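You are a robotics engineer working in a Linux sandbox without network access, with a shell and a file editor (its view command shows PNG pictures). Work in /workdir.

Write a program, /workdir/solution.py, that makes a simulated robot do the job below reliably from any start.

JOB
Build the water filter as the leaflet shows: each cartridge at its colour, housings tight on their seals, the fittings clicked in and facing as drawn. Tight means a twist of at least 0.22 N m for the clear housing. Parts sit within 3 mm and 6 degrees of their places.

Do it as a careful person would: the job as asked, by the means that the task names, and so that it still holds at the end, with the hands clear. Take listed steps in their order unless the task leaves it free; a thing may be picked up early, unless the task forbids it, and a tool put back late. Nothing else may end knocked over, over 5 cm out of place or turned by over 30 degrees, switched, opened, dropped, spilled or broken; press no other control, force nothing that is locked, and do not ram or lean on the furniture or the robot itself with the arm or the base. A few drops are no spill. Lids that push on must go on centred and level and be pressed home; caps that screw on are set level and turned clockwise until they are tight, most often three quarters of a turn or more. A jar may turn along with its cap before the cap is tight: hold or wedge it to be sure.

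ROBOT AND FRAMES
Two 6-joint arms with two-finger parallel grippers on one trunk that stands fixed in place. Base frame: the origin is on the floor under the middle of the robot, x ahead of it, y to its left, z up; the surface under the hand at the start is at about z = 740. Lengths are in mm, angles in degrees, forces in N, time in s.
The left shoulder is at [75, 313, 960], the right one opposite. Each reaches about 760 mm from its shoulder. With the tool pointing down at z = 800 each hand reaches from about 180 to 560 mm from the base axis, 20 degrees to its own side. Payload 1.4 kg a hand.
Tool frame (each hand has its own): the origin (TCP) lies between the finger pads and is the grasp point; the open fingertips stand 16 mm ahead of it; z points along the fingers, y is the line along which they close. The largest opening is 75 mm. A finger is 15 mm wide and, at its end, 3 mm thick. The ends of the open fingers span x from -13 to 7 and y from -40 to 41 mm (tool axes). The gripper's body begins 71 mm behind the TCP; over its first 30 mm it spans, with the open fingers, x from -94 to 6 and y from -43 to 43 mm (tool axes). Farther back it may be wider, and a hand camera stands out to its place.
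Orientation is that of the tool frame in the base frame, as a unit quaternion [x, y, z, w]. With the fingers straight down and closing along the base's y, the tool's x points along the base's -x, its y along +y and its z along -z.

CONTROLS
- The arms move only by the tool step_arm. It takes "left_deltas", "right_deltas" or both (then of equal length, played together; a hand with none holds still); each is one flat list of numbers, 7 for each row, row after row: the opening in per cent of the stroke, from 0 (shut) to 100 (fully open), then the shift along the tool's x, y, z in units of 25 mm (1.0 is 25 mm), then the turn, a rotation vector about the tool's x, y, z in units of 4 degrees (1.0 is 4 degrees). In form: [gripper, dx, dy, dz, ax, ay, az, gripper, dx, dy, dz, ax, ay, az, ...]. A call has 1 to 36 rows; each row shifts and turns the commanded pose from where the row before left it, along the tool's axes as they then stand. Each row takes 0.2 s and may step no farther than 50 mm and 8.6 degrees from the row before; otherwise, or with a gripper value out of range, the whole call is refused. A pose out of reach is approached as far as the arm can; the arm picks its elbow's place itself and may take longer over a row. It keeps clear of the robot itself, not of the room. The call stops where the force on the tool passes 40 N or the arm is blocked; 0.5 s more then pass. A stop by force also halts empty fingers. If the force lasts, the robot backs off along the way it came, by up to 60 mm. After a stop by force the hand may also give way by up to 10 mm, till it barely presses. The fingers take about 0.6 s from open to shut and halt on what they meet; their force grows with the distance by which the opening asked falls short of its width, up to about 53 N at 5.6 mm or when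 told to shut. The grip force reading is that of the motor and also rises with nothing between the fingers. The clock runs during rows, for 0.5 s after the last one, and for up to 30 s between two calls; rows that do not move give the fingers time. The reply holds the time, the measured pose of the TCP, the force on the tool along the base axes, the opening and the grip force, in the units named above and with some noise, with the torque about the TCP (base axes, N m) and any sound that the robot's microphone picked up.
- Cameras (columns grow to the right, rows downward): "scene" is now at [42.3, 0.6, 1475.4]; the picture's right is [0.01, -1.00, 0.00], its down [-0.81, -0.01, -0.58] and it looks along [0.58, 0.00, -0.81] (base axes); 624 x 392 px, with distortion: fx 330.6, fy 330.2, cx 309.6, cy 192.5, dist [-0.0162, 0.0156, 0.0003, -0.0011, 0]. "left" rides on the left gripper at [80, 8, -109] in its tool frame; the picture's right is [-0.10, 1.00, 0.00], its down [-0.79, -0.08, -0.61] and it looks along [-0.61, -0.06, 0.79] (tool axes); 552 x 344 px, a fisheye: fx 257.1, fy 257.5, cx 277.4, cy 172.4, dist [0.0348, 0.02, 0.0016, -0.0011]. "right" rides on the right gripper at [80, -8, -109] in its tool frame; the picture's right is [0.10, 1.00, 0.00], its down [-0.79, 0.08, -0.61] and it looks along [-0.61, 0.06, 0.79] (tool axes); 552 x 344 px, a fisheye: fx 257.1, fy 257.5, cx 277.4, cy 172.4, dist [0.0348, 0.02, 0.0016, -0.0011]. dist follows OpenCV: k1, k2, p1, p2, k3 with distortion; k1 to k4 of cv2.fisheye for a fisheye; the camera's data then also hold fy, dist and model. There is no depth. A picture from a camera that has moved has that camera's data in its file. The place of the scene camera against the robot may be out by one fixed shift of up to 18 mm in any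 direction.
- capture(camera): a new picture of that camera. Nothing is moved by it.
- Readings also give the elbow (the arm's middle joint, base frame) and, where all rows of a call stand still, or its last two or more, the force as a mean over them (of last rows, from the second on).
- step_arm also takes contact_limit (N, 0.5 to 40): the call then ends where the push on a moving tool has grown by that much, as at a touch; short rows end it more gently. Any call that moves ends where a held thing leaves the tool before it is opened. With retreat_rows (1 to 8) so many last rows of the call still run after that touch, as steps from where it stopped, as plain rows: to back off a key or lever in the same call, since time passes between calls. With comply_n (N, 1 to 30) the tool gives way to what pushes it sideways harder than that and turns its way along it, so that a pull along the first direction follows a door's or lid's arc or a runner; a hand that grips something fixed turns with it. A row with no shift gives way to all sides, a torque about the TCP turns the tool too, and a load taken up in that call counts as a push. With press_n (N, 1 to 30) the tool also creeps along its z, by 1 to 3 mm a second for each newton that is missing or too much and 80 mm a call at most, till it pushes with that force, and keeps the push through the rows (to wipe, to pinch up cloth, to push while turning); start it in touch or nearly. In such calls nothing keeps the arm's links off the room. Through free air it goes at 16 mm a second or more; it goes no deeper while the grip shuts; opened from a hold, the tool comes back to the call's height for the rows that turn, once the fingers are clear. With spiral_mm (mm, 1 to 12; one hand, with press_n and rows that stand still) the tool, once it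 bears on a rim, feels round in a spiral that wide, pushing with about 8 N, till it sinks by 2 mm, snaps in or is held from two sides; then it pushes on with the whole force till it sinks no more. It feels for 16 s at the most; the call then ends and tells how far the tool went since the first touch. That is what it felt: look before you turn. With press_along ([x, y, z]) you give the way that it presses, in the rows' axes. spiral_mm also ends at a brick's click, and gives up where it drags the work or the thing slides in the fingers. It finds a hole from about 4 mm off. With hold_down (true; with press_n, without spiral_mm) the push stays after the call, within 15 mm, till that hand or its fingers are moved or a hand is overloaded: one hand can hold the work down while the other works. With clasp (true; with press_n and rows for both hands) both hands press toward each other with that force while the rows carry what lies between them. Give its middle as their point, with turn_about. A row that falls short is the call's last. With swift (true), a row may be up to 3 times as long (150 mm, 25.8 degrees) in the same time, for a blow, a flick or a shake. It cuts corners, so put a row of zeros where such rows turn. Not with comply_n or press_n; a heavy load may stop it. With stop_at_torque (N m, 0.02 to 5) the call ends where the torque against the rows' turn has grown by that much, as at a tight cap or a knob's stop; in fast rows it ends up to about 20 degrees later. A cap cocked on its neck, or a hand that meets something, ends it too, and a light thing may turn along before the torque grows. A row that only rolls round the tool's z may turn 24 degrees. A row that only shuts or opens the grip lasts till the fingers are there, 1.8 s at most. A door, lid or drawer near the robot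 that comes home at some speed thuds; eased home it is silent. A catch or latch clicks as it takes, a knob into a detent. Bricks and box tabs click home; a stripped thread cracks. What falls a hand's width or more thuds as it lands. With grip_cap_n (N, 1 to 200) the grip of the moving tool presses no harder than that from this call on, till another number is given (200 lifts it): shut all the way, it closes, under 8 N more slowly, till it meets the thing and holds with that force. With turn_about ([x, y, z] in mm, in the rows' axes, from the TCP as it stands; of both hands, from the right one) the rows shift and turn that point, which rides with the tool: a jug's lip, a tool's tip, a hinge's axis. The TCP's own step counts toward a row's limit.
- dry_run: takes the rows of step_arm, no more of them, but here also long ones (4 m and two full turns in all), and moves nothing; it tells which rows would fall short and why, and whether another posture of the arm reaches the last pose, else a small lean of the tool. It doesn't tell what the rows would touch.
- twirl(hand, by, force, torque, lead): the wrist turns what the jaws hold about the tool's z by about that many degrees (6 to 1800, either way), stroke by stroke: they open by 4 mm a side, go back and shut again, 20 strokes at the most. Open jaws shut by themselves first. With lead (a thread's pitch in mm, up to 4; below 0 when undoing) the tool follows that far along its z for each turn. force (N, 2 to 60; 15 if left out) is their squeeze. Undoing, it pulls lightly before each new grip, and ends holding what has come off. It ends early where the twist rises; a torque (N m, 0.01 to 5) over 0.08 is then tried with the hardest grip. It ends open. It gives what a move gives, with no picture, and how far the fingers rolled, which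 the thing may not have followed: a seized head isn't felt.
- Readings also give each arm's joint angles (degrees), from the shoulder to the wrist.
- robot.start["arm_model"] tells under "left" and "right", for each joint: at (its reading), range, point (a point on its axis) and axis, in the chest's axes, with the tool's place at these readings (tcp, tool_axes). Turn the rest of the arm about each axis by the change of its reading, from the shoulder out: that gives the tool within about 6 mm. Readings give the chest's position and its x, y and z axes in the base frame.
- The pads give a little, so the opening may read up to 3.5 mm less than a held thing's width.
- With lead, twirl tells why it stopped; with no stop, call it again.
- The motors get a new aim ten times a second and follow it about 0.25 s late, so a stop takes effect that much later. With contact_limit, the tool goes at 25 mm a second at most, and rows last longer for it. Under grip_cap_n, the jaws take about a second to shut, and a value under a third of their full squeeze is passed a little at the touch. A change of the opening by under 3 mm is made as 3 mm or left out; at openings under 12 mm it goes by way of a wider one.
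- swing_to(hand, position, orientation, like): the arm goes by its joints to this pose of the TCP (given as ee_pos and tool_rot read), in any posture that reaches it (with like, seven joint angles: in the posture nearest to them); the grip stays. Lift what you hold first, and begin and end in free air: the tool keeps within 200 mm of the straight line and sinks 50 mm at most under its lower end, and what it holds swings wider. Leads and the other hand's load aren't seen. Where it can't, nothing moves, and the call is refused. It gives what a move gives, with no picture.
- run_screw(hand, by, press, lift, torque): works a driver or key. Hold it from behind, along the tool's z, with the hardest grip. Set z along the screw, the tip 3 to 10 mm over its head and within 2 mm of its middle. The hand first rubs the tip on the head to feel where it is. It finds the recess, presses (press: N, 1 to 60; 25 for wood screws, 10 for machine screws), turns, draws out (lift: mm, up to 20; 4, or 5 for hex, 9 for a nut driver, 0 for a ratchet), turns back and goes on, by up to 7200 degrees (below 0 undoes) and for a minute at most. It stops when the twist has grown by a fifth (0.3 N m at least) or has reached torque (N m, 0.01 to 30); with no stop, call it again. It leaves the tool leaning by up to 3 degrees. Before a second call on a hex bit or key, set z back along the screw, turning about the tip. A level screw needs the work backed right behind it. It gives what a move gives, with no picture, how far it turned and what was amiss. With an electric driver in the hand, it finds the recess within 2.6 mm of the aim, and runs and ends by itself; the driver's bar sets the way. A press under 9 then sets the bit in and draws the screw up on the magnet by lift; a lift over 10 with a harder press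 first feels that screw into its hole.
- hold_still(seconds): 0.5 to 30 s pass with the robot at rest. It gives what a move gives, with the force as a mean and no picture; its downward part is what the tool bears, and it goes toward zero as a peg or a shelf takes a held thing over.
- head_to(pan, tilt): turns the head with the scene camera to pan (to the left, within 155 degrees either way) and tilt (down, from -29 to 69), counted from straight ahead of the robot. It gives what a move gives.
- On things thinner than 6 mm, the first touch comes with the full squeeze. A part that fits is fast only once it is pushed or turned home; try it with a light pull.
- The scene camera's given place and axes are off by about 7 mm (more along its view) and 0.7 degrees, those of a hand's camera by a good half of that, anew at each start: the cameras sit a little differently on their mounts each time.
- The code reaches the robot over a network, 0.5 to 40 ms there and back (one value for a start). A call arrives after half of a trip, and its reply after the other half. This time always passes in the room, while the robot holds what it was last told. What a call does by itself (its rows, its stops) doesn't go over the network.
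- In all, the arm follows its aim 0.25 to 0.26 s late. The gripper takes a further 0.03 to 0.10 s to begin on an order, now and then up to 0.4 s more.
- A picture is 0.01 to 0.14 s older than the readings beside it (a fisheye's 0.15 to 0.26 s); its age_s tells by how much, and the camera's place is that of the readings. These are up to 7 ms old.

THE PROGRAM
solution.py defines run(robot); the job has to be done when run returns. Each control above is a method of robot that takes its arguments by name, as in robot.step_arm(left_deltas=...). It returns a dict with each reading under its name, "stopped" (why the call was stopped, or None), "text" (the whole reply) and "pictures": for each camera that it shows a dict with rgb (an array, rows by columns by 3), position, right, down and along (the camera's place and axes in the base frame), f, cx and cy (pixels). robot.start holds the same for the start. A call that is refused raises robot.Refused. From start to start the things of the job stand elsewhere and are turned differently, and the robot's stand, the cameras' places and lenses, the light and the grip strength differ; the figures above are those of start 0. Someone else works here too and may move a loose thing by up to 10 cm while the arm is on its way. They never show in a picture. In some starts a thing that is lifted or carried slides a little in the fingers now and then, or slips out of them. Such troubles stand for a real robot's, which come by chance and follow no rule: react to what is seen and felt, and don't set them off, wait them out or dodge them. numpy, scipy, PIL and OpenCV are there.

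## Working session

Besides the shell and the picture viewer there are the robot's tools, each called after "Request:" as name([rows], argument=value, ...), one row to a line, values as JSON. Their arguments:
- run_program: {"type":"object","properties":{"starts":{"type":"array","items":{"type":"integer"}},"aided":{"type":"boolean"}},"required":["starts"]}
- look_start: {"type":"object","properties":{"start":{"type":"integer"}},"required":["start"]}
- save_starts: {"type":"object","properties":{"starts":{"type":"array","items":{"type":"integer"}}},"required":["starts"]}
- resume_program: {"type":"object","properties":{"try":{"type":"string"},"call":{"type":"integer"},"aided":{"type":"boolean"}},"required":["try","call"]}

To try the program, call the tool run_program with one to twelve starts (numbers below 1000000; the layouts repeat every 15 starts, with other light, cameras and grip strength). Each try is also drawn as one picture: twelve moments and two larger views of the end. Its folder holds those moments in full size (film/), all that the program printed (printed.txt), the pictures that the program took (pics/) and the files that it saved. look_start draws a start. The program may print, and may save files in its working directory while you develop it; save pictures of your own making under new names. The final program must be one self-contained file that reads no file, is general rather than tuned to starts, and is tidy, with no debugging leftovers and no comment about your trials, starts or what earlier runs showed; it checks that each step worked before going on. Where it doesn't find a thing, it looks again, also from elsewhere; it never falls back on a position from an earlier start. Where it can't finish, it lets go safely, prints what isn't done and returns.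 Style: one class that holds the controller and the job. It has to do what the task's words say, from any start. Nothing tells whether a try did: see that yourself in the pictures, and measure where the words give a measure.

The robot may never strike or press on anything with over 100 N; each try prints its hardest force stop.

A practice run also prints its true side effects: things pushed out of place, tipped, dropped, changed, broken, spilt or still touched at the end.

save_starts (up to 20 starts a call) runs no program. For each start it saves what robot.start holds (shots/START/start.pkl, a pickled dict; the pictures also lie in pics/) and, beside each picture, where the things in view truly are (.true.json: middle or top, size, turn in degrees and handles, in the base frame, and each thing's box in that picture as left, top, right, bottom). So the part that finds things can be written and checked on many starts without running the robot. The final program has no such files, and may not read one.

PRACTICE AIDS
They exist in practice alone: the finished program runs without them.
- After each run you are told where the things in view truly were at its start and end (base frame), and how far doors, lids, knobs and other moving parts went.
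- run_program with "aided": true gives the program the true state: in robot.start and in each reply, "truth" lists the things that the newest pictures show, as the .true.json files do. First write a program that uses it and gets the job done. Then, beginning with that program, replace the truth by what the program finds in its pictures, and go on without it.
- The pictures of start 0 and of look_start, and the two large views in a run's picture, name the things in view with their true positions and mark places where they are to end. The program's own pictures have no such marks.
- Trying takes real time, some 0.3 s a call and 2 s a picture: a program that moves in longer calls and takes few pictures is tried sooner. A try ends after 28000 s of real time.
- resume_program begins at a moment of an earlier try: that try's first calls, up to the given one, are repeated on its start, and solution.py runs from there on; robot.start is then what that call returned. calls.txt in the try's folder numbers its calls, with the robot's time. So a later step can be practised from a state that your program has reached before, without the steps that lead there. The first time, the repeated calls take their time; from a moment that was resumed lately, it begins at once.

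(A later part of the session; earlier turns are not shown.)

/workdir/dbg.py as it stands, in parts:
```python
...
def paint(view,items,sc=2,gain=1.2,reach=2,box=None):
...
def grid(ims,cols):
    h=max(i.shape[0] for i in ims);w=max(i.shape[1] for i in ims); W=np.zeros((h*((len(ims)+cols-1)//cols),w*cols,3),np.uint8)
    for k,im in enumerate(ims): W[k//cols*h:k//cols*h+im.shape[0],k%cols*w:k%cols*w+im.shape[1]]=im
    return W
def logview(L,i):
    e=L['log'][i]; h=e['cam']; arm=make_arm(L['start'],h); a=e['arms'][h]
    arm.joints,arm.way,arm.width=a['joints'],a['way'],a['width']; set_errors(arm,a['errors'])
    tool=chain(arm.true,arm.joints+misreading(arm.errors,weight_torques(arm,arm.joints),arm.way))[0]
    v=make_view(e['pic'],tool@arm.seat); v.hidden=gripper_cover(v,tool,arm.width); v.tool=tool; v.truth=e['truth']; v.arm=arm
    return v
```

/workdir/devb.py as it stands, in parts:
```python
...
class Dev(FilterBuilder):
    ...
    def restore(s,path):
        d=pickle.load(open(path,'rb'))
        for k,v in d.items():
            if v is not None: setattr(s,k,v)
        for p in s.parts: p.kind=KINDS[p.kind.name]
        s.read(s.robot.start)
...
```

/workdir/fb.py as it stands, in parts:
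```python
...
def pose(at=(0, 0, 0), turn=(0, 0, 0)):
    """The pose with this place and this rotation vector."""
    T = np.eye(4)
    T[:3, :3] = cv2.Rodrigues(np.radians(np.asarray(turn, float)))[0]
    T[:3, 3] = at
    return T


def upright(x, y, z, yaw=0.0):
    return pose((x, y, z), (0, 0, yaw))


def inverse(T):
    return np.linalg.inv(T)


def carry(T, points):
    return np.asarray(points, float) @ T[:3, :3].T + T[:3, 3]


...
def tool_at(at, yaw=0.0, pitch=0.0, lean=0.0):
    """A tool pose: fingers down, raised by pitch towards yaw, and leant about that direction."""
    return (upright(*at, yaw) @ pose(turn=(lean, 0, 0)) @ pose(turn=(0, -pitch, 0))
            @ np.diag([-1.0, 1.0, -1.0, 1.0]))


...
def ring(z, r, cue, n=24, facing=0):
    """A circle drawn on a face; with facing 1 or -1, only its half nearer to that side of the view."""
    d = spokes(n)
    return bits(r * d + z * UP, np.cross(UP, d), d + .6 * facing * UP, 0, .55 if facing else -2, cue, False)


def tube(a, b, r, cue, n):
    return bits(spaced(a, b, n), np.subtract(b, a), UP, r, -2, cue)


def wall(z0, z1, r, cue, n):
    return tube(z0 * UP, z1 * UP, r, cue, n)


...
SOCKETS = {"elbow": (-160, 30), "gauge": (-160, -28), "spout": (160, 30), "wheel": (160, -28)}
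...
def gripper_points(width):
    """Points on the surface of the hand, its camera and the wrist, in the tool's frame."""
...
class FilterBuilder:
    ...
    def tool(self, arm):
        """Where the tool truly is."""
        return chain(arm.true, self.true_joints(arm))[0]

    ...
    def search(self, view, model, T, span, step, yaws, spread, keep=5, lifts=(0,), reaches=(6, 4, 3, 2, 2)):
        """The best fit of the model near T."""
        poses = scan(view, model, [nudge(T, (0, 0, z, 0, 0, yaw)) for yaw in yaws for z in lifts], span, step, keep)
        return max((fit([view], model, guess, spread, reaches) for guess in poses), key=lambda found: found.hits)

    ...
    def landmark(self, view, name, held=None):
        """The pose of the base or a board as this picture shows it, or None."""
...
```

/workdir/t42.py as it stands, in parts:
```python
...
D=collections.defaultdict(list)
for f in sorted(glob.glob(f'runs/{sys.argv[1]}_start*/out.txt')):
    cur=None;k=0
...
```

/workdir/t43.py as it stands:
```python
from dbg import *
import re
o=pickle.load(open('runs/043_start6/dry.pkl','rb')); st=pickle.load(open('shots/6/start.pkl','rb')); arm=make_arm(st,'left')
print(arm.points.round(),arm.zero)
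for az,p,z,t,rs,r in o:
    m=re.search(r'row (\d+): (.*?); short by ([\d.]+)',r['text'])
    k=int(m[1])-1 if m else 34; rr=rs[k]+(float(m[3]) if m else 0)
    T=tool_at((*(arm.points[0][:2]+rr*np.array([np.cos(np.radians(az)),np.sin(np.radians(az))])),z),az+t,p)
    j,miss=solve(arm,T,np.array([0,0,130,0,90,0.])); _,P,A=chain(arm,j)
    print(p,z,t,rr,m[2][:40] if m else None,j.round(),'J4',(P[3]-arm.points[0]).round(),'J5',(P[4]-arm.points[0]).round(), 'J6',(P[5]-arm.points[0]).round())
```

```bash
cd /workdir && cat >> t43.py <<'E'
Ts=[];lab=[]
for az,p,z,t,rs,r in o:
    m=re.search(r'row (\d+): (.*?); short by ([\d.]+)',r['text'])
    k=int(m[1])-1 if m else 34; rr=rs[k]+(float(m[3]) if m else 0)
    T=tool_at((*(arm.points[0][:2]+rr*np.array([np.cos(np.radians(az)),np.sin(np.radians(az))])),z),az+t,p)
    Ts.append(T); lab.append((p,z,t,rr,bool(m) and 'body' in m[2]))
G=gripper_points(75)
def clr(T,top,G=G):
    P=carry(T,G); a=np.hypot(*(P[:,:2]-arm.points[0][:2]).T); b=np.maximum(P[:,2]-top,0); return np.hypot(a,b).min()
for top in (880,900,920,940,960,1000):
    c=np.array([clr(T,top) for T in Ts]); m=np.array([l[4] for l in lab]); print(top,c[m].round(),c[~m].round())
for T,l in zip(Ts,lab): 
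    if l[4]: 
        P=carry(T,[(-94,0,-66),(-94,0,-90),(-105,0,-145)]); print(l,[(round(np.hypot(*(q[:2]-arm.points[0][:2]))),round(q[2])) for q in P])
E
python t43.py | tail -26
```

```text
50 900 0 214.0 the arm would meet the robot's body [ 15. -54. 164.  20.  90.  -0.] J4 [ 56. -15. 169.] J5 [135. -36. 152.] J6 [137. -37.  99.]
50 900 35 170 None [ 48. -48. 158.  45. 135.  57.] J4 [ 50. -55. 189.] J5 [  95. -104.  138.] J6 [ 96. -69.  99.]
880 [105. 135.  60. 110. 103. 139.  42.  83. 100. 101. 142. 100. 137.  83. 141. 100. 144.  56.] [ 78. 114.  98.  85.  92.  77.]
900 [105. 135.  53.  95. 103. 139.  38.  83.  90. 101. 142. 100. 137.  71. 141. 100. 144.  48.] [ 77. 100.  87.  78.  92.  77.]
920 [105. 135.  48.  83. 103. 139.  38.  83.  80. 101. 142. 100. 137.  62. 141. 100. 144.  47.] [77. 89. 79. 77. 92. 77.]
940 [105. 135.  48.  74. 103. 139.  38.  83.  70. 101. 142. 100. 137.  59. 141. 100. 144.  47.] [77. 81. 77. 77. 92. 77.]
960 [105. 135.  48.  68. 103. 139.  38.  83.  66. 101. 142. 100. 137.  59. 141. 100. 144.  47.] [77. 77. 77. 77. 92. 77.]
1000 [105. 135.  48.  60. 103. 139.  38.  83.  65. 101. 142. 100. 137.  59. 141. 100. 144.  47.] [77. 77. 77. 77. 92. 77.]
(20, 768, 0, np.float64(245.0), True) [(311, 862), (303, 885), (294, 940)]
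(20, 768, 35, np.float64(246.0), True) [(302, 862), (295, 885), (288, 940)]
(20, 830, 0, np.float64(188.0), True) [(254, 924), (246, 947), (237, 1002)]
(20, 900, 0, np.float64(200.0), True) [(266, 994), (258, 1017), (249, 1072)]
(30, 768, 0, np.float64(257.0), True) [(305, 872), (293, 893), (275, 946)]
(30, 768, 35, np.float64(258.0), True) [(299, 872), (289, 893), (273, 946)]
(30, 830, 0, np.float64(192.0), True) [(240, 934), (228, 955), (210, 1008)]
(30, 830, 35, np.float64(181.0), True) [(222, 934), (212, 955), (196, 1008)]
(30, 900, 0, np.float64(219.0), True) [(267, 1004), (255, 1025), (237, 1078)]
(40, 768, 0, np.float64(264.0), True) [(294, 879), (278, 897), (251, 947)]
(40, 768, 35, np.float64(265.0), True) [(290, 879), (277, 897), (255, 947)]
(40, 830, 0, np.float64(263.0), True) [(293, 941), (277, 959), (250, 1009)]
(40, 830, 35, np.float64(259.0), True) [(284, 941), (271, 959), (249, 1009)]
(40, 900, 0, np.float64(222.0), True) [(252, 1011), (236, 1029), (209, 1079)]
(50, 768, 35, np.float64(266.0), True) [(274, 882), (259, 898), (232, 942)]
(50, 830, 0, np.float64(267.0), True) [(277, 944), (258, 960), (223, 1004)]
(50, 830, 35, np.float64(269.0), True) [(277, 944), (262, 960), (235, 1004)]
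(50, 900, 0, np.float64(214.0), True) [(224, 1014), (205, 1030), (170, 1074)]
```

```bash
cd /workdir && cat >> t43.py <<'E'
print()
for T,l in sorted(zip(Ts,lab),key=lambda x:carry(x[0],(85,0,-122))[2]):
    P=carry(T,[(85,0,-122)]); print(l[:3],l[4],[(round(np.hypot(*(q[:2]-arm.points[0][:2]))),round(q[2])) for q in P],(P[0]-arm.points[0]).round())
E
python t43.py | tail -24
```

```text
(50, 768, 0) False [(111, 781)] [ 107.  -29. -138.]
(50, 768, 35) True [(168, 781)] [ 118. -119. -138.]
(40, 768, 0) True [(120, 807)] [ 116.  -31. -112.]
(40, 768, 35) True [(169, 807)] [ 121. -118. -112.]
(30, 768, 0) True [(122, 831)] [118. -32. -88.]
(30, 768, 35) True [(167, 831)] [ 123. -113.  -88.]
(50, 830, 0) True [(119, 843)] [115. -31. -76.]
(50, 830, 35) True [(170, 843)] [ 121. -120.  -76.]
(20, 768, 0) True [(123, 854)] [119. -32. -65.]
(20, 768, 35) True [(162, 854)] [ 123. -105.  -65.]
(40, 830, 0) True [(119, 869)] [115. -31. -50.]
(40, 830, 35) True [(164, 869)] [ 115. -116.  -50.]
(30, 830, 0) True [(57, 893)] [ 55. -15. -26.]
(30, 830, 35) True [(105, 893)] [ 48. -93. -26.]
(50, 900, 0) True [(66, 913)] [ 64. -17.  -6.]
(50, 900, 35) False [(98, 913)] [ 25. -95.  -6.]
(20, 830, 0) True [(66, 916)] [ 64. -17.  -3.]
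(20, 830, 35) False [(99, 916)] [ 50. -86.  -3.]
(40, 900, 0) True [(78, 939)] [ 76. -20.  20.]
(40, 900, 35) False [(98, 939)] [ 29. -93.  20.]
(30, 900, 0) True [(84, 963)] [ 82. -22.  44.]
(30, 900, 35) False [(98, 963)] [ 38. -90.  44.]
(20, 900, 0) True [(78, 986)] [ 76. -20.  67.]
(20, 900, 35) False [(99, 986)] [ 50. -86.  67.]
```

```bash
cd /workdir && cat > t44.py <<'E'
import re,glob,sys,numpy as np,collections,ast
np.set_printoptions(suppress=True,linewidth=200,precision=1)
from fb import *
OFF={'spout':26,'elbow':-8.5}
for name in ('spout','elbow','gauge','wheel'):
  print(name)
  for f in sorted(glob.glob(f'runs/{sys.argv[1]}_start*/out.txt')):
    cur=None; hops=[]; first=None; push=None; pl=None; done=None
    for l in open(f):
        m=re.match(r'\[\d+\] plan (\w+).*pitch=(\d+)',l)
        if m: cur=m[1]; pl=m[2] if cur==name else pl
        if cur!=name: continue
        m=re.match(r'\[\d+\] over \((.*?)\) ([\d.]+) ([-\d.]+) (.*)',l)
        if m:
            hops.append(m[1].replace(' ',''))
            if first is None:
                c,t,y=ast.literal_eval(m[4])[0]; o=OFF.get(name,0); y0=y if name!='wheel' else 0
                first=(np.array(c[:2])-o*np.array([np.cos(np.radians(y0)),np.sin(np.radians(y0))])-SOCKETS[name],t,y,m[2])
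        m=re.match(r'\[\d+\] push (\d+)',l)
        if m: push=m[1]
        m=re.match(r'\[\d+\] DONE \w+ (.*)',l)
        if m: done=m[1]
    if first: print('  ',f.split('/')[1][4:],'p',pl,*first,len(hops),hops[-1],'push',push,done and done[:60])
E
python t44.py 042
```

```text
spout
   start0 p 35 [-0.1 -2. ] 0 0 0.61 3 -1,0 push 24 None
   start1 p 20 [ 1.1 -2. ] 1 -1 0.2 2 1,0 push 24 [([186.1, 28.5, 108.0], 0, -1)] snap
   start10 p 20 [ 0.1 -1. ] 1 -3 0.43 1 0,0 push 28 [([186.1, 27.6, 108.0], 0, -3)] snap
   start12 p 25 [ 0.7 -1.2] 0 -1 0.46 2 1,0 push 28 [([185.9, 31.3, 108.0], 0, -1)] snap
   start2 p 20 [ 2.4 -0.5] 1 -4 0.36 2 1,0 push 28 [([186.3, 27.1, 108.0], 0, -4)] snap
   start4 p 25 [-1.  -0.1] 1 -3 0.34 2 1,0 push 28 [([185.9, 29.6, 108.0], 0, -3)] snap
   start5 p 25 [ 0.2 -0.7] 1 -4 0.44 1 0,0 push 28 [([186.1, 28.5, 108.0], 0, -4)] snap
   start6 p 25 [ 0.1 -1.1] 0 -3 0.13 6 2,0 push 24 [([185.1, 29.6, 108.0], 0, -3)] snap
   start8 p 20 [0.4 0.5] 0 -3 0.47 1 0,0 push 28 [([186.4, 29.1, 108.0], 0, -3)] snap
   start9 p 20 [-1.3 -0.7] 1 -2 0.49 1 0,0 push 28 [([185.8, 29.3, 108.0], 0, -2)] snap
elbow
   start0 p 30 [-2.2 -0.8] 1 1 0.35 1 0,0 push 20 [([-169.7, 28.9, 56.0], 0, 0)] snap
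   start1 p 30 [-1.6 -1.1] 0 -1 0.43 1 0,0 push 24 [([-169.0, 30.9, 56.0], 0, -1)] snap
   start10 p 30 [ 1.5 -0.4] 4 -1 0.18 1 0,0 push 20 [([-168.1, 30.6, 56.0], 0, -1)] snap
   start12 p 30 [-0.2 -1.2] 1 -1 0.37 1 0,0 push 20 [([-168.7, 29.9, 56.0], 0, -1)] snap
   start2 p 30 [-0.4  1.1] 1 -2 0.21 7 -2,0 push 24 [([-168.9, 31.4, 56.0], 0, -2)] snap
   start4 p 30 [-0.3 -2.5] 1 0 0.09 1 0,0 push 24 [([-169.0, 29.5, 56.0], 0, 0)] snap
   start5 p 30 [-1.6  0. ] 1 0 0.36 1 0,0 push 20 [([-168.0, 30.9, 56.0], 0, -1)] snap
   start6 p 30 [ 0.4 -2.1] 1 0 0.1 1 0,0 push 16 [([-169.1, 28.9, 56.0], 0, 0)] snap
   start8 p 30 [ 0.1 -1.7] 2 0 0.4 1 0,0 push 16 [([-168.4, 28.3, 56.0], 0, 0)] snap
   start9 p 30 [ 0.7 -2.3] 0 -1 0.48 1 0,0 push 20 [([-168.7, 28.9, 56.0], 0, -1)] snap
gauge
   start0 p 40 [-0.4 -0.3] 1 0 0.37 1 0,0 push 24 [([-159.4, -28.5, 67.0], 0, 0)] snap
   start1 p 40 [-0.1 -0.4] 2 0 0.27 1 0,0 push 24 [([-161.1, -27.4, 67.0], 0, 0)] snap
   start10 p 40 [-0.1  1.1] 2 -1 0.45 1 0,0 push 28 [([-160.1, -26.9, 67.0], 0, 0)] snap
   start12 p 40 [ 0.3 -0.7] 2 0 0.25 1 0,0 push 24 [([-159.7, -28.7, 67.0], 0, 0)] snap
   start2 p 40 [0.6 0.8] 1 0 0.45 1 0,0 push 24 [([-160.6, -26.5, 67.0], 0, 0)] snap
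   start4 p 40 [ 0.1 -0.9] 2 0 0.4 1 0,0 push 24 [([-159.9, -28.9, 67.0], 0, 0)] snap
   start5 p 40 [-2.   1.6] 6 0 0.31 19 0,-2 push None None
   start6 p 40 [-1.1 -1.4] 1 0 0.15 1 0,0 push 24 [([-160.1, -29.4, 67.0], 0, 0)] snap
   start8 p 40 [-0.3 -1.3] 1 0 0.16 1 0,0 push 24 [([-159.4, -29.2, 67.0], 0, 0)] snap
   start9 p 40 [ 1.2 -2.7] 2 0 0.48 1 0,0 push 24 [([-159.8, -29.7, 67.0], 0, 0)] snap
wheel
   start0 p 40 [-2.2  0.6] 12 33 0.1 3 -1,0 push 32 [([159.9, -26.8, 60.0], 0, 36)] 
   start1 p 40 [-1.9  0.5] 11 46 0.27 3 -1,0 push 32 [([159.1, -28.6, 60.0], 0, 46)] 
   start10 p 40 [-0.2 -0.4] 12 23 0.38 3 -1,0 push 32 [([159.8, -28.4, 60.0], 0, 23)] 
   start12 p 40 [-0.1  2.6] 0 33 0.21 1 0,0 push 24 [([159.8, -26.4, 59.0], 0, 33)] snap
   start2 p 40 [-1.6  1.1] 0 32 0.41 1 0,0 push 24 [([159.8, -28.6, 59.0], 0, 31)] snap
   start4 p 40 [-0.5  2.5] 0 39 0.5 1 0,0 push 24 [([159.7, -27.5, 59.0], 0, 39)] snap
   start5 p 40 [-0.8  2.4] 0 30 0.18 1 0,0 push 24 [([160.1, -27.6, 59.0], 0, 30)] snap
   start6 p 40 [-1.8  2.5] 1 31 0.27 1 0,0 push 24 [([160.1, -27.6, 59.0], 0, 31)] snap
   start8 p 40 [0.2 2.1] 10 31 0.4 1 0,0 push 32 [([160.3, -26.9, 60.0], 0, 32)] 
```

```bash
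cd /workdir && cat > t45.py <<'E'
from devb import *
import glob,re,ast
def dev(n,ck,run='042'):
    L=pickle.load(open(f'runs/{run}_start{n}/log.pkl','rb'))
    class R: start=L['start']; Refused=Exception
    d=Dev(R); d.restore(f'runs/{run}_start{n}/ck_s{ck}.pkl'); d.show=lambda *a:None; d.say=lambda *a:None
    return d,L
if __name__=='__main__':
  ims=[]
  for n,yaw in ((2,-4),(4,-3),(5,-4),(8,-3)):
    d,L=dev(n,10); idx=[i for i,e in enumerate(L['log']) if e['tag']=='step9']
    v=logview(L,idx[-1]); B=d.landmark(v,'base'); v.solids=[]
    T=B@upright(160,30,34,yaw); K=KINDS['spout']
    f=fit([v],K.model,T,(1,1,1.5,.3,.3,5),(3,2,2)); print(n,gap(T,f.pose),f.share)
    ims.append(paint(v,[(K.model,T)],3,box=800))
  cv2.imwrite('tmp/w.png',grid(ims[:2],2))
E
python t45.py
```

```text
2 [ 0.63  0.28 -1.22 -0.18 -0.05  0.5 ] 0.37026767979173086
4 [ 0.65 -0.14 -1.39 -0.04 -0.01  1.19] 0.5231708460421924
5 [ 0.74 -0.14 -1.39  0.01 -0.05  3.17] 0.5428576983205492
8 [ 0.93 -0.54 -1.47 -0.08 -0.01  1.83] 0.5437505882609219
```

View /workdir/tmp/w.png

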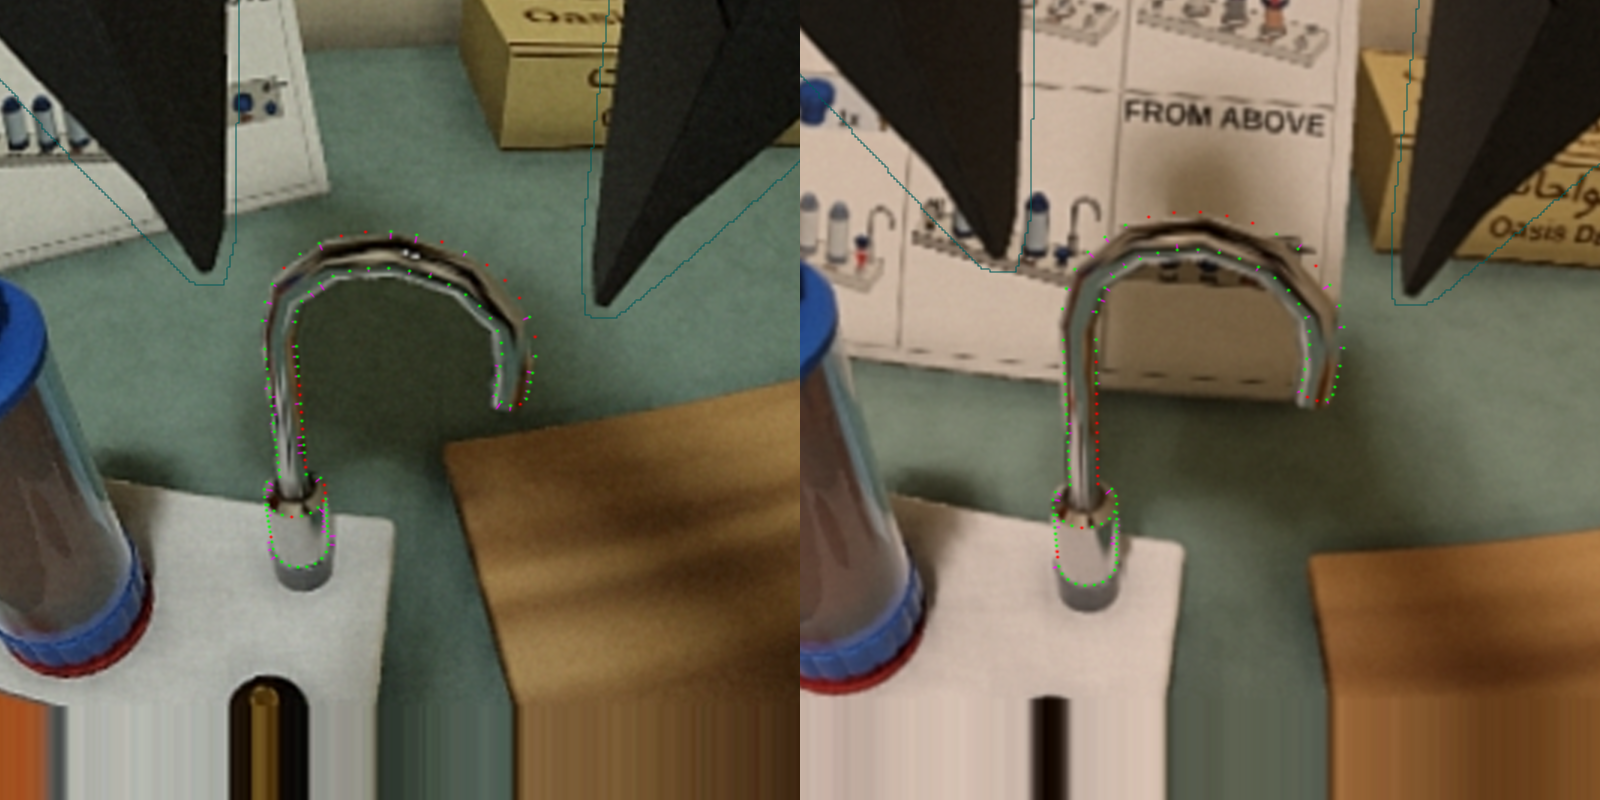

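```bash
cd /workdir && cat > t46.py <<'E'
from t45 import *
def spout(R=29,z0=115.4,r=3.9,end=-20,n=8):
    a=np.radians(np.linspace(180,end,n+1)); P=np.c_[R+R*np.cos(a),0*a,z0+R*np.sin(a)]
    return np.concatenate([rim(14, 9.25, -1, "any", 20), wall(16, 42, 9.25, "any", 8), ring(45.4, 9.25, "any", 20, -1),wall(52, 112, r, "any", 16),*[tube(p,q,r,'any',3) for p,q in zip(P,P[1:])]])
if __name__=='__main__':
  models={'old':KINDS['spout'].model,'poly':spout(),'poly2':spout(z0=114.5),'p7':spout(n=7),'p9':spout(n=9)}
  res={k:[] for k in models}
  for n in (0,1,2,4,5,6,8,9,10,12):
    d,L=dev(n,9); idx=[i for i,e in enumerate(L['log']) if e['tag']=='step9']
    part=d.part('spout'); t=[t for t in L['log'][idx[0]]['truth'] if 'spout' in t['name']][0]; b=[t for t in L['start']['truth'] if 'housing board' in t['name']][0]
    vs=[logview(L,i) for i in idx[:2]]; Bs=[d.landmark(v,'right') for v in vs]
    ch=Bs[1]@inverse(Bs[0]); vs[0].camera=ch@vs[0].camera; B=Bs[1]
    for v in vs: v.solids=[]
    P0=B@inverse(d.things['right'])@part.pose; loc=inverse(B)@P0
    print(n,'truth tilt',t['tilt'],'yaw',t['yaw']-b['yaw'],'stock',gap(np.eye(4),loc))
    for k,m in models.items():
        G=d.search(vs[1],m,P0,9,1.5,(0,),(3,3,1.5,.5,.5,4),3).pose
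        f=fit(vs,m,G,(3,3,1.5,1,3,6),(3,2,2,2),P0); res[k].append([*gap(np.eye(4),inverse(B)@f.pose),f.share*10])
  for k in res: print(k,np.mean(res[k],0),np.std(res[k],0))
E
python t46.py
```

```text
0 truth tilt 3 yaw 0.0 stock [-59.05 -61.96  13.62   0.02   1.79  -0.91]
1 truth tilt 3 yaw 0.0 stock [-60.18 -60.98  13.34   0.41   2.3   -0.71]
2 truth tilt 3 yaw 0.0 stock [-60.01 -61.67  13.33  -0.05   2.12  -1.09]
4 truth tilt 3 yaw 0.0 stock [-59.82 -61.24  13.71   0.28   1.94  -0.97]
5 truth tilt 3 yaw 0.0 stock [-59.33 -61.89  13.7   -0.07   1.65  -1.11]
6 truth tilt 3 yaw 0.0 stock [-59.87 -61.9   13.91  -0.11   2.27  -1.21]
8 truth tilt 3 yaw 0.0 stock [-59.19 -62.11  13.47  -0.22   1.78  -1.09]
9 truth tilt 3 yaw 0.0 stock [-59.7  -61.95  14.58  -0.18   2.4   -1.24]
10 truth tilt 3 yaw 0.0 stock [-60.09 -61.27  13.18  -0.28   1.94  -1.02]
12 truth tilt 3 yaw 0.0 stock [-59.67 -61.75  13.53  -0.14   1.98  -1.45]
old [-60.22 -61.92  12.54  -0.29   2.39   2.35   4.91] [0.53 1.65 0.8  0.82 0.36 0.84 0.24]
poly [-60.21 -61.8   12.46  -0.26   2.38   1.06   4.84] [0.54 1.49 0.63 0.62 0.41 1.43 0.27]
poly2 [-60.13 -62.34  13.17  -0.51   2.4    1.46   4.94] [0.49 1.5  0.6  0.7  0.37 1.19 0.25]
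p7 [-60.26 -62.07  12.97  -0.39   2.48   0.08   5.05] [0.37 1.5  0.57 0.68 0.26 1.76 0.28]
p9 [-60.25 -61.83  12.06  -0.29   2.37   1.61   4.82] [0.5  1.16 0.6  0.51 0.32 1.23 0.28]
```

```bash
cd /workdir && cat > t47.py <<'E'
from t45 import *
from scipy.optimize import minimize
def spout(R=29,z0=115.4,r=3.9,end=-20,n=8,rb=9.25,b0=14,b1=45.4):
    a=np.radians(np.linspace(180,end,n+1)); P=np.c_[R+R*np.cos(a),0*a,z0+R*np.sin(a)]
    return np.concatenate([rim(b0, rb, -1, "any", 20), wall(16, 42, rb, "any", 8), ring(b1, rb, "any", 20, -1),wall(52, 112, r, "any", 16),*[tube(p,q,r,'any',3) for p,q in zip(P,P[1:])]])
V=[]
for n in (0,1,2,4,5,6,8,9,10,12):
    d,L=dev(n,9); idx=[i for i,e in enumerate(L['log']) if e['tag']=='step9']
    for i in idx[:2]:
        v=logview(L,i); B=d.landmark(v,'right'); v.solids=[]
        V.append((v,B@pose((-60,-62,21))@pose(turn=(0,2.6,0))@pose((0,0,-7))))
    if n!=0:
        d,L=dev(n,10); v=logview(L,idx[-1]); B=d.landmark(v,'base'); v.solids=[]
        t=[t for t in L['log'][-1]['truth'] if 'spout' in t['name']][0]; b=[t for t in L['log'][-1]['truth'] if 'filter base' in t['name']][0]
        V.append((v,B@upright(160,30,34,t['yaw']-b['yaw'])))
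def score(m):
    fs=[fit([v],m,T,(1,1,1,.3,.3,.3),(3,2,2)) for v,T in V]; return np.mean([f.share for f in fs]),np.mean([gap(T,f.pose) for f,(v,T) in zip(fs,V)],0)
print('old',score(KINDS['spout'].model))
base=dict(R=29,z0=115,r=3.9,end=-20,n=8,rb=9.25,b0=14,b1=45.4)
for it in range(2):
  for k,vals in dict(n=(6,7,8,9,10),R=(28,28.5,29,29.5),z0=(113,114,115,116),end=(-30,-25,-20,-15),r=(3.6,3.8,4,4.2),rb=(9,9.25,9.5),b0=(13,14,15),b1=(44,45,46)).items():
    sc=[score(spout(**{**base,k:x})) for x in vals]; j=int(np.argmax([s[0] for s in sc])); base[k]=vals[j]; print(k,vals,np.round([s[0] for s in sc],3).tolist(),sc[j][1])
print(base)
E
python t47.py
```

```text
old (np.float64(0.49229060232523375), array([ 0.21,  0.02, -0.62, -0.06, -0.01, -0.01]))
n (6, 7, 8, 9, 10) [0.51, 0.518, 0.508, 0.498, 0.495] [ 0.1  -0.03 -0.43 -0.03 -0.05 -0.02]
R (28, 28.5, 29, 29.5) [0.533, 0.53, 0.518, 0.495] [ 0.08 -0.1   0.02  0.05 -0.07 -0.02]
z0 (113, 114, 115, 116) [0.513, 0.534, 0.533, 0.522] [ 0.09 -0.16  0.42  0.    0.01  0.01]
end (-30, -25, -20, -15) [0.54, 0.54, 0.534, 0.534] [ 0.09 -0.17  0.46 -0.02  0.03  0.02]
r (3.6, 3.8, 4, 4.2) [0.472, 0.519, 0.56, 0.578] [ 0.19 -0.17  0.33 -0.07  0.03  0.01]
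rb (9, 9.25, 9.5) [0.578, 0.578, 0.571] [ 0.19 -0.17  0.33 -0.07  0.03  0.01]
b0 (13, 14, 15) [0.579, 0.578, 0.583] [ 0.14 -0.2   0.34 -0.07  0.03  0.  ]
b1 (44, 45, 46) [0.581, 0.585, 0.577] [ 0.27 -0.18  0.32 -0.07  0.02 -0.  ]
n (6, 7, 8, 9, 10) [0.539, 0.585, 0.57, 0.566, 0.571] [ 0.27 -0.18  0.32 -0.07  0.02 -0.  ]
R (28, 28.5, 29, 29.5) [0.585, 0.572, 0.534, 0.518] [ 0.27 -0.18  0.32 -0.07  0.02 -0.  ]
z0 (113, 114, 115, 116) [0.559, 0.585, 0.571, 0.541] [ 0.27 -0.18  0.32 -0.07  0.02 -0.  ]
end (-30, -25, -20, -15) [0.585, 0.581, 0.573, 0.571] [ 0.27 -0.18  0.32 -0.07  0.02 -0.  ]
r (3.6, 3.8, 4, 4.2) [0.474, 0.524, 0.565, 0.585] [ 0.27 -0.18  0.32 -0.07  0.02 -0.  ]
rb (9, 9.25, 9.5) [0.589, 0.585, 0.575] [ 0.09 -0.29  0.35 -0.11  0.04  0.  ]
b0 (13, 14, 15) [0.58, 0.582, 0.589] [ 0.09 -0.29  0.35 -0.11  0.04  0.  ]
b1 (44, 45, 46) [0.587, 0.589, 0.577] [ 0.09 -0.29  0.35 -0.11  0.04  0.  ]
{'R': 28, 'z0': 114, 'r': 4.2, 'end': -30, 'n': 7, 'rb': 9, 'b0': 15, 'b1': 45}
```

```bash
cd /workdir && cat > t48.py <<'E'
from t45 import *
def wheel(h0=3,rh=10.6,z1=16,z2=25,R=16.3,Rt=16,near=1,cue='any'):
    return np.concatenate([rim(h0, rh, -1, "blue", 24), wall(h0+1, 12, rh, "blue", 3), rim(z1, R, -1, "blue"),
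                    rim(z2, Rt, 1, cue), wall(z1+1, z2-1, R, "blue", 3)]+[ring(z2,Rt,'any',36,-1)]*near)
V=[];H=[]
for n in (0,1,2,4,5,6,8,10,12):
    d,L=dev(n,11); idx=[i for i,e in enumerate(L['log']) if e['tag']=='step11']; part=d.part('wheel')
    loc=inverse(d.things['right'])@part.pose
    for i in idx[:2]:
        v=logview(L,i); B=d.landmark(v,'right'); v.solids=[]
        T=B@upright(*loc[:2,3],12); T=fit([v],KINDS['wheel'].model,T,(2,2,.01,.01,.01,.01)).pose; V.append((v,T))
    v=logview(L,idx[2]); P=v.tool@pose((0,0,7)); H.append((v,upright(*(P[:3,3]-19*UP))))
    if n in(2,4,5,6,12):
        d,L=dev(n,12); v=logview(L,idx[-1]); B=d.landmark(v,'base'); v.solids=[]; V.append((v,B@upright(160,-28,46)))
def score(m):
    fs=[fit([v],m,T,(1,1,.4,.2,.2,.01),(3,2,2)) for v,T in V]; hs=[fit([v],m,T,(1.5,1,1.5,.5,.5,.01),(4,3,2,2)) for v,T in H]
    return np.mean([f.share for f in fs])+np.mean([f.share for f in hs]),np.mean([gap(T,f.pose) for f,(v,T) in zip(fs,V)],0)[:3],np.mean([gap(T,f.pose) for f,(v,T) in zip(hs,H)],0)[:3]
print('old',score(KINDS['wheel'].model))
base=dict(h0=3,rh=10.6,z1=16,z2=25,R=16.3,Rt=16)
for it in range(2):
  for k,vals in dict(h0=(0,1,2,3),rh=(10,10.5,11,11.5),z1=(13,14,15,16,17),z2=(24,24.5,25,26),R=(15.5,16,16.5,17),Rt=(14.5,15,15.5,16,16.5)).items():
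    sc=[score(wheel(**{**base,k:x})) for x in vals]; j=int(np.argmax([s[0] for s in sc])); base[k]=vals[j]; print(k,vals,np.round([s[0] for s in sc],3).tolist(),*sc[j][1:])
print(base)
m=wheel(**base)
cv2.imwrite('tmp/w.png',grid([paint(v,[(m,fit([v],m,T,(1.5,1,1,.5,.5,.01),(4,3,2,2)).pose)],5,box=500) for v,T in [V[4],V[5],V[6],H[2],H[0],H[3]]],3))
E
python t48.py
```

```text
old (np.float64(1.0659215176833123), array([-0.22, -0.08, -0.1 ]), array([-0.12,  0.  , -0.87]))
h0 (0, 1, 2, 3) [1.246, 1.203, 1.13, 1.0] [ 0.03 -0.05 -0.04] [ 1.42 -0.31  1.25]
rh (10, 10.5, 11, 11.5) [1.192, 1.24, 1.207, 1.103] [ 0.01 -0.07 -0.04] [ 1.23 -0.22  1.29]
z1 (13, 14, 15, 16, 17) [1.175, 1.279, 1.259, 1.24, 1.233] [ 0.59 -0.21  0.08] [ 1.22 -0.22  1.3 ]
z2 (24, 24.5, 25, 26) [1.218, 1.281, 1.279, 1.142] [ 0.76 -0.25  0.12] [ 0.09 -0.01  1.91]
R (15.5, 16, 16.5, 17) [1.247, 1.284, 1.276, 1.232] [ 0.7  -0.21  0.13] [ 0.1  -0.02  1.89]
Rt (14.5, 15, 15.5, 16, 16.5) [1.354, 1.353, 1.324, 1.284, 1.22] [ 1.17 -0.29  0.42] [-0.19  0.03  2.08]
h0 (0, 1, 2, 3) [1.354, 1.191, 1.05, 1.053] [ 1.17 -0.29  0.42] [-0.19  0.03  2.08]
rh (10, 10.5, 11, 11.5) [1.278, 1.354, 1.316, 1.168] [ 1.17 -0.29  0.42] [-0.19  0.03  2.08]
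z1 (13, 14, 15, 16, 17) [1.282, 1.354, 1.27, 1.197, 1.103] [ 1.17 -0.29  0.42] [-0.19  0.03  2.08]
z2 (24, 24.5, 25, 26) [1.256, 1.354, 1.356, 1.105] [ 1.08 -0.31  0.26] [ 1.22 -0.25  1.34]
R (15.5, 16, 16.5, 17) [1.319, 1.356, 1.347, 1.312] [ 1.08 -0.31  0.26] [ 1.22 -0.25  1.34]
Rt (14.5, 15, 15.5, 16, 16.5) [1.356, 1.367, 1.336, 1.288, 1.225] [ 0.98 -0.29  0.19] [ 1.28 -0.23  1.3 ]
{'h0': 0, 'rh': 10.5, 'z1': 14, 'z2': 25, 'R': 16, 'Rt': 15}
```

View /workdir/tmp/w.png

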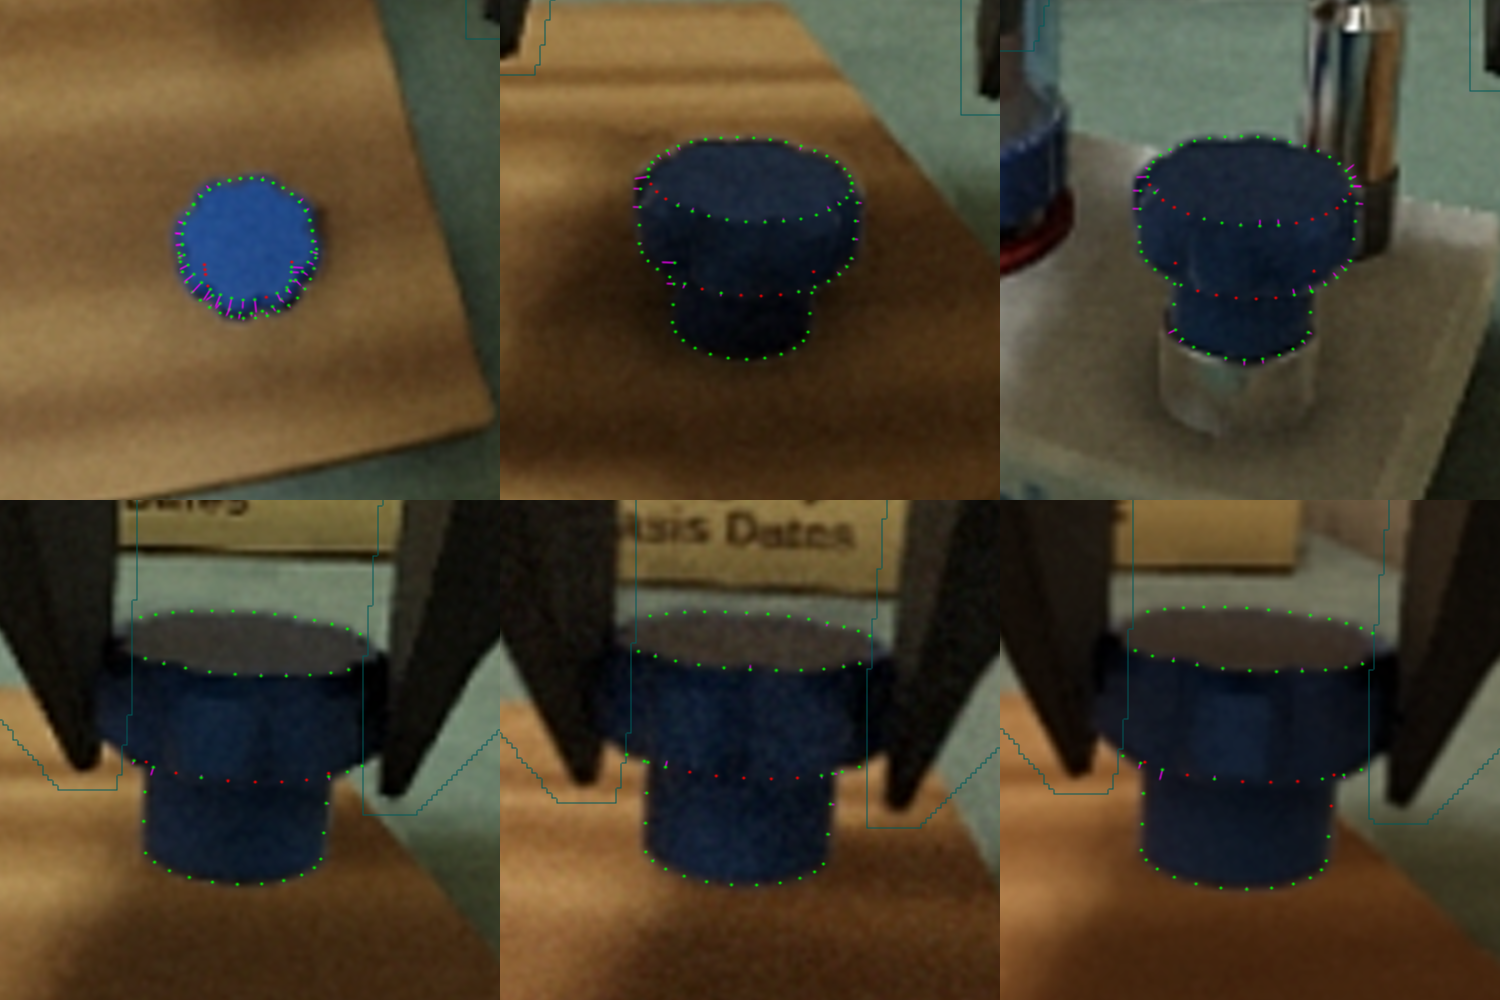

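```bash
cd /workdir && python - <<'E'
import re,glob,numpy as np
for f in sorted(glob.glob('runs/042_start*/out.txt')+glob.glob('runs/038_start*/out.txt')):
    prev=''
    for l in open(f):
        m=re.match(r'\[(\d+)\] SLID (.*?) \[(.*?)\] (\d+)',l)
        if m:
            v=np.array(m[3].split(),float)
            if np.linalg.norm(v)>6.5 and 'start11' not in f: print(f[5:16],l.strip()[:90],'| after:',prev[:28])
        else: prev=l.strip()
E
grep -h -B3 -A3 "FAILED" runs/042_start{3,9}/out.txt | grep -v SLID | cut -c1-190
```

```text
042_start0/ [603] SLID spout [ 9.  -1.  -6.6] 18 tool [ 594. -125.  880.] 63.8 | after: [602] push 24 [-1.2  -1.12 -
042_start10 [587] SLID spout [ 5.8 -3.8  2.7] 0 tool [ 494. -169.  884.] 63.8 | after: [586] push 28 [-2.27 -6.06 -
042_start2/ [260] SLID orange cartridge [2.1 1.6 6.7] 1 tool [481. -48. 947.] 35.8 | after: [253] in hand 0.93 56 [ 0.78
042_start2/ [590] SLID spout [ 5.9 -2.   2. ] 0 tool [ 489. -159.  884.] 63.8 | after: [589] push 28 [-5.05 -1.62 -
042_start3/ [269] SLID seal [16.  -0.1 27.5] 0 tool [347. 439. 804.] 21.8 | after: [265] gripped 0.27 [ 0.02  0
042_start4/ [609] SLID spout [ 5.9 -3.   1.9] 0 tool [ 541. -171.  886.] 64.0 | after: [608] push 28 [-4.15 -0.48 -
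042_start5/ [596] SLID spout [ 7.1 -1.8  3.7] 0 tool [ 556. -182.  883.] 63.6 | after: [594] push 28 [-3.97 -1.07 -
042_start5/ [735] SLID gauge [6.4 0.6 7.5] 7 tool [433. 290. 866.] 40.1 | after: [734] in hand 0.84 43 [ 1.17
042_start6/ [124] SLID seal [158.2   0.5   0.3] 0 tool [524. 215. 991.] 0.0 | after: [120] gripped 74.15 [-74.78 
042_start8/ [569] SLID spout [ 6.5 -1.6  3. ] 0 tool [ 490. -174.  883.] 63.8 | after: [567] push 28 [-4.1  -1.47 -
042_start9/ [113] SLID seal [35.4  2.  60.2] 0 tool [336. 270. 843.] 20.7 | after: [107] gripped 0.32 [ 3.05  0
042_start9/ [244] SLID orange cartridge [15.6 -1.4 15.1] 1 tool [515. 437. 857.] 35.9 | after: [240] gripped 0.2 [ 0.2   0.
042_start9/ [570] SLID spout [ 5.6 -0.9  3.3] 0 tool [ 527. -169.  884.] 63.6 | after: [568] push 28 [-5.13 -1.76 -
042_start9/ [648] SLID wheel [19.7 -0.5 22.4] 0 tool [ 382. -405.  808.] 0.0 | after: [646] gripped 0.5 [ 0.89 -0.
[255] locate seal 0.63 [-0.06 -0.28  0.51 -0.08  0.31  0.  ]
[265] gripped 0.27 [ 0.02  0.15 -1.39  0.1   0.11  0.  ] 28.1 5.2
[270] FAILED 2 seal stopped in row 8 (left hand): the held thing left the tool; the commanded pose is now the measured one
[277] now [('red seal', [352.0, 439.0, 762.0], 0, -98.0), ('red seal', [475.0, 0.0, 774.0], 0, -137.0), ('red seal', [468.0, -85.0, 780.0], 11, -131.0)]
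[277] CRASHED ~~~~~~~~~~~~~~~~~^^^^^^^^^^^^^^^^^^^^^
  File "/workdir/fb.py", line 676, in send
--
[99] locate seal 0.66 [ 0.18 -0.02 -0.19  0.11  0.52 -0.  ]
[107] gripped 0.32 [ 3.05  0.45 -0.13  0.04 -0.74  0.35] 27.8 5.1
[114] FAILED 0 seal stopped in row 2 (left hand): the held thing left the tool; the commanded pose is now the measured one
[122] now [('red seal', [344.0, 433.0, 762.0], 0, -90.0), ('red seal', [343.0, 349.0, 762.0], 0, -90.0), ('red seal', [346.0, 267.0, 762.0], 0, -88.0)]
[122] CHECKPOINT s1 calls 109
[127] landmark left 0.86 84 [ 0.3   0.34 -0.17  0.01  0.19  0.32]
--
[641] locate wheel 0.68 [-0.1   0.08  0.45 -0.1   0.03 -0.  ]
[646] gripped 0.5 [ 0.89 -0.32  0.16 -0.42 -0.27 -0.03] 32.2 53.4
[649] FAILED 11 wheel stopped in row 8 (right hand): the held thing left the tool; the commanded pose is now the measured one
[657] now [('tap wheel', [383.0, -413.0, 765.0], 0, -97.0)]
[657] CHECKPOINT s12 calls 562
[662] landmark left 0.97 70 [-2.25 -0.19 -0.39  0.04  0.23  0.14]
```

```bash
cd /workdir && cat > t49.py <<'E'
from t45 import *
ims=[]
for n,st,k in ((5,12,3),(4,12,3),(2,10,3),(10,10,3),(0,9,3),(6,9,3)):
    L=pickle.load(open(f'runs/042_start{n}/log.pkl','rb')); i=[i for i,e in enumerate(L['log']) if e['tag']==f'step{st}'][k]
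    raw=L['log'][i]['pic']['rgb'][::-1,::-1,::-1]; y0=120 if st!=9 else 170
    ims.append(cv2.resize(np.clip(raw[y0:y0+170,190:360]*1.3,0,255).astype(np.uint8),None,fx=3,fy=3,interpolation=cv2.INTER_CUBIC))
cv2.imwrite('tmp/w.png',grid(ims,3))
E
python t49.py
```

```text
(no output)
```

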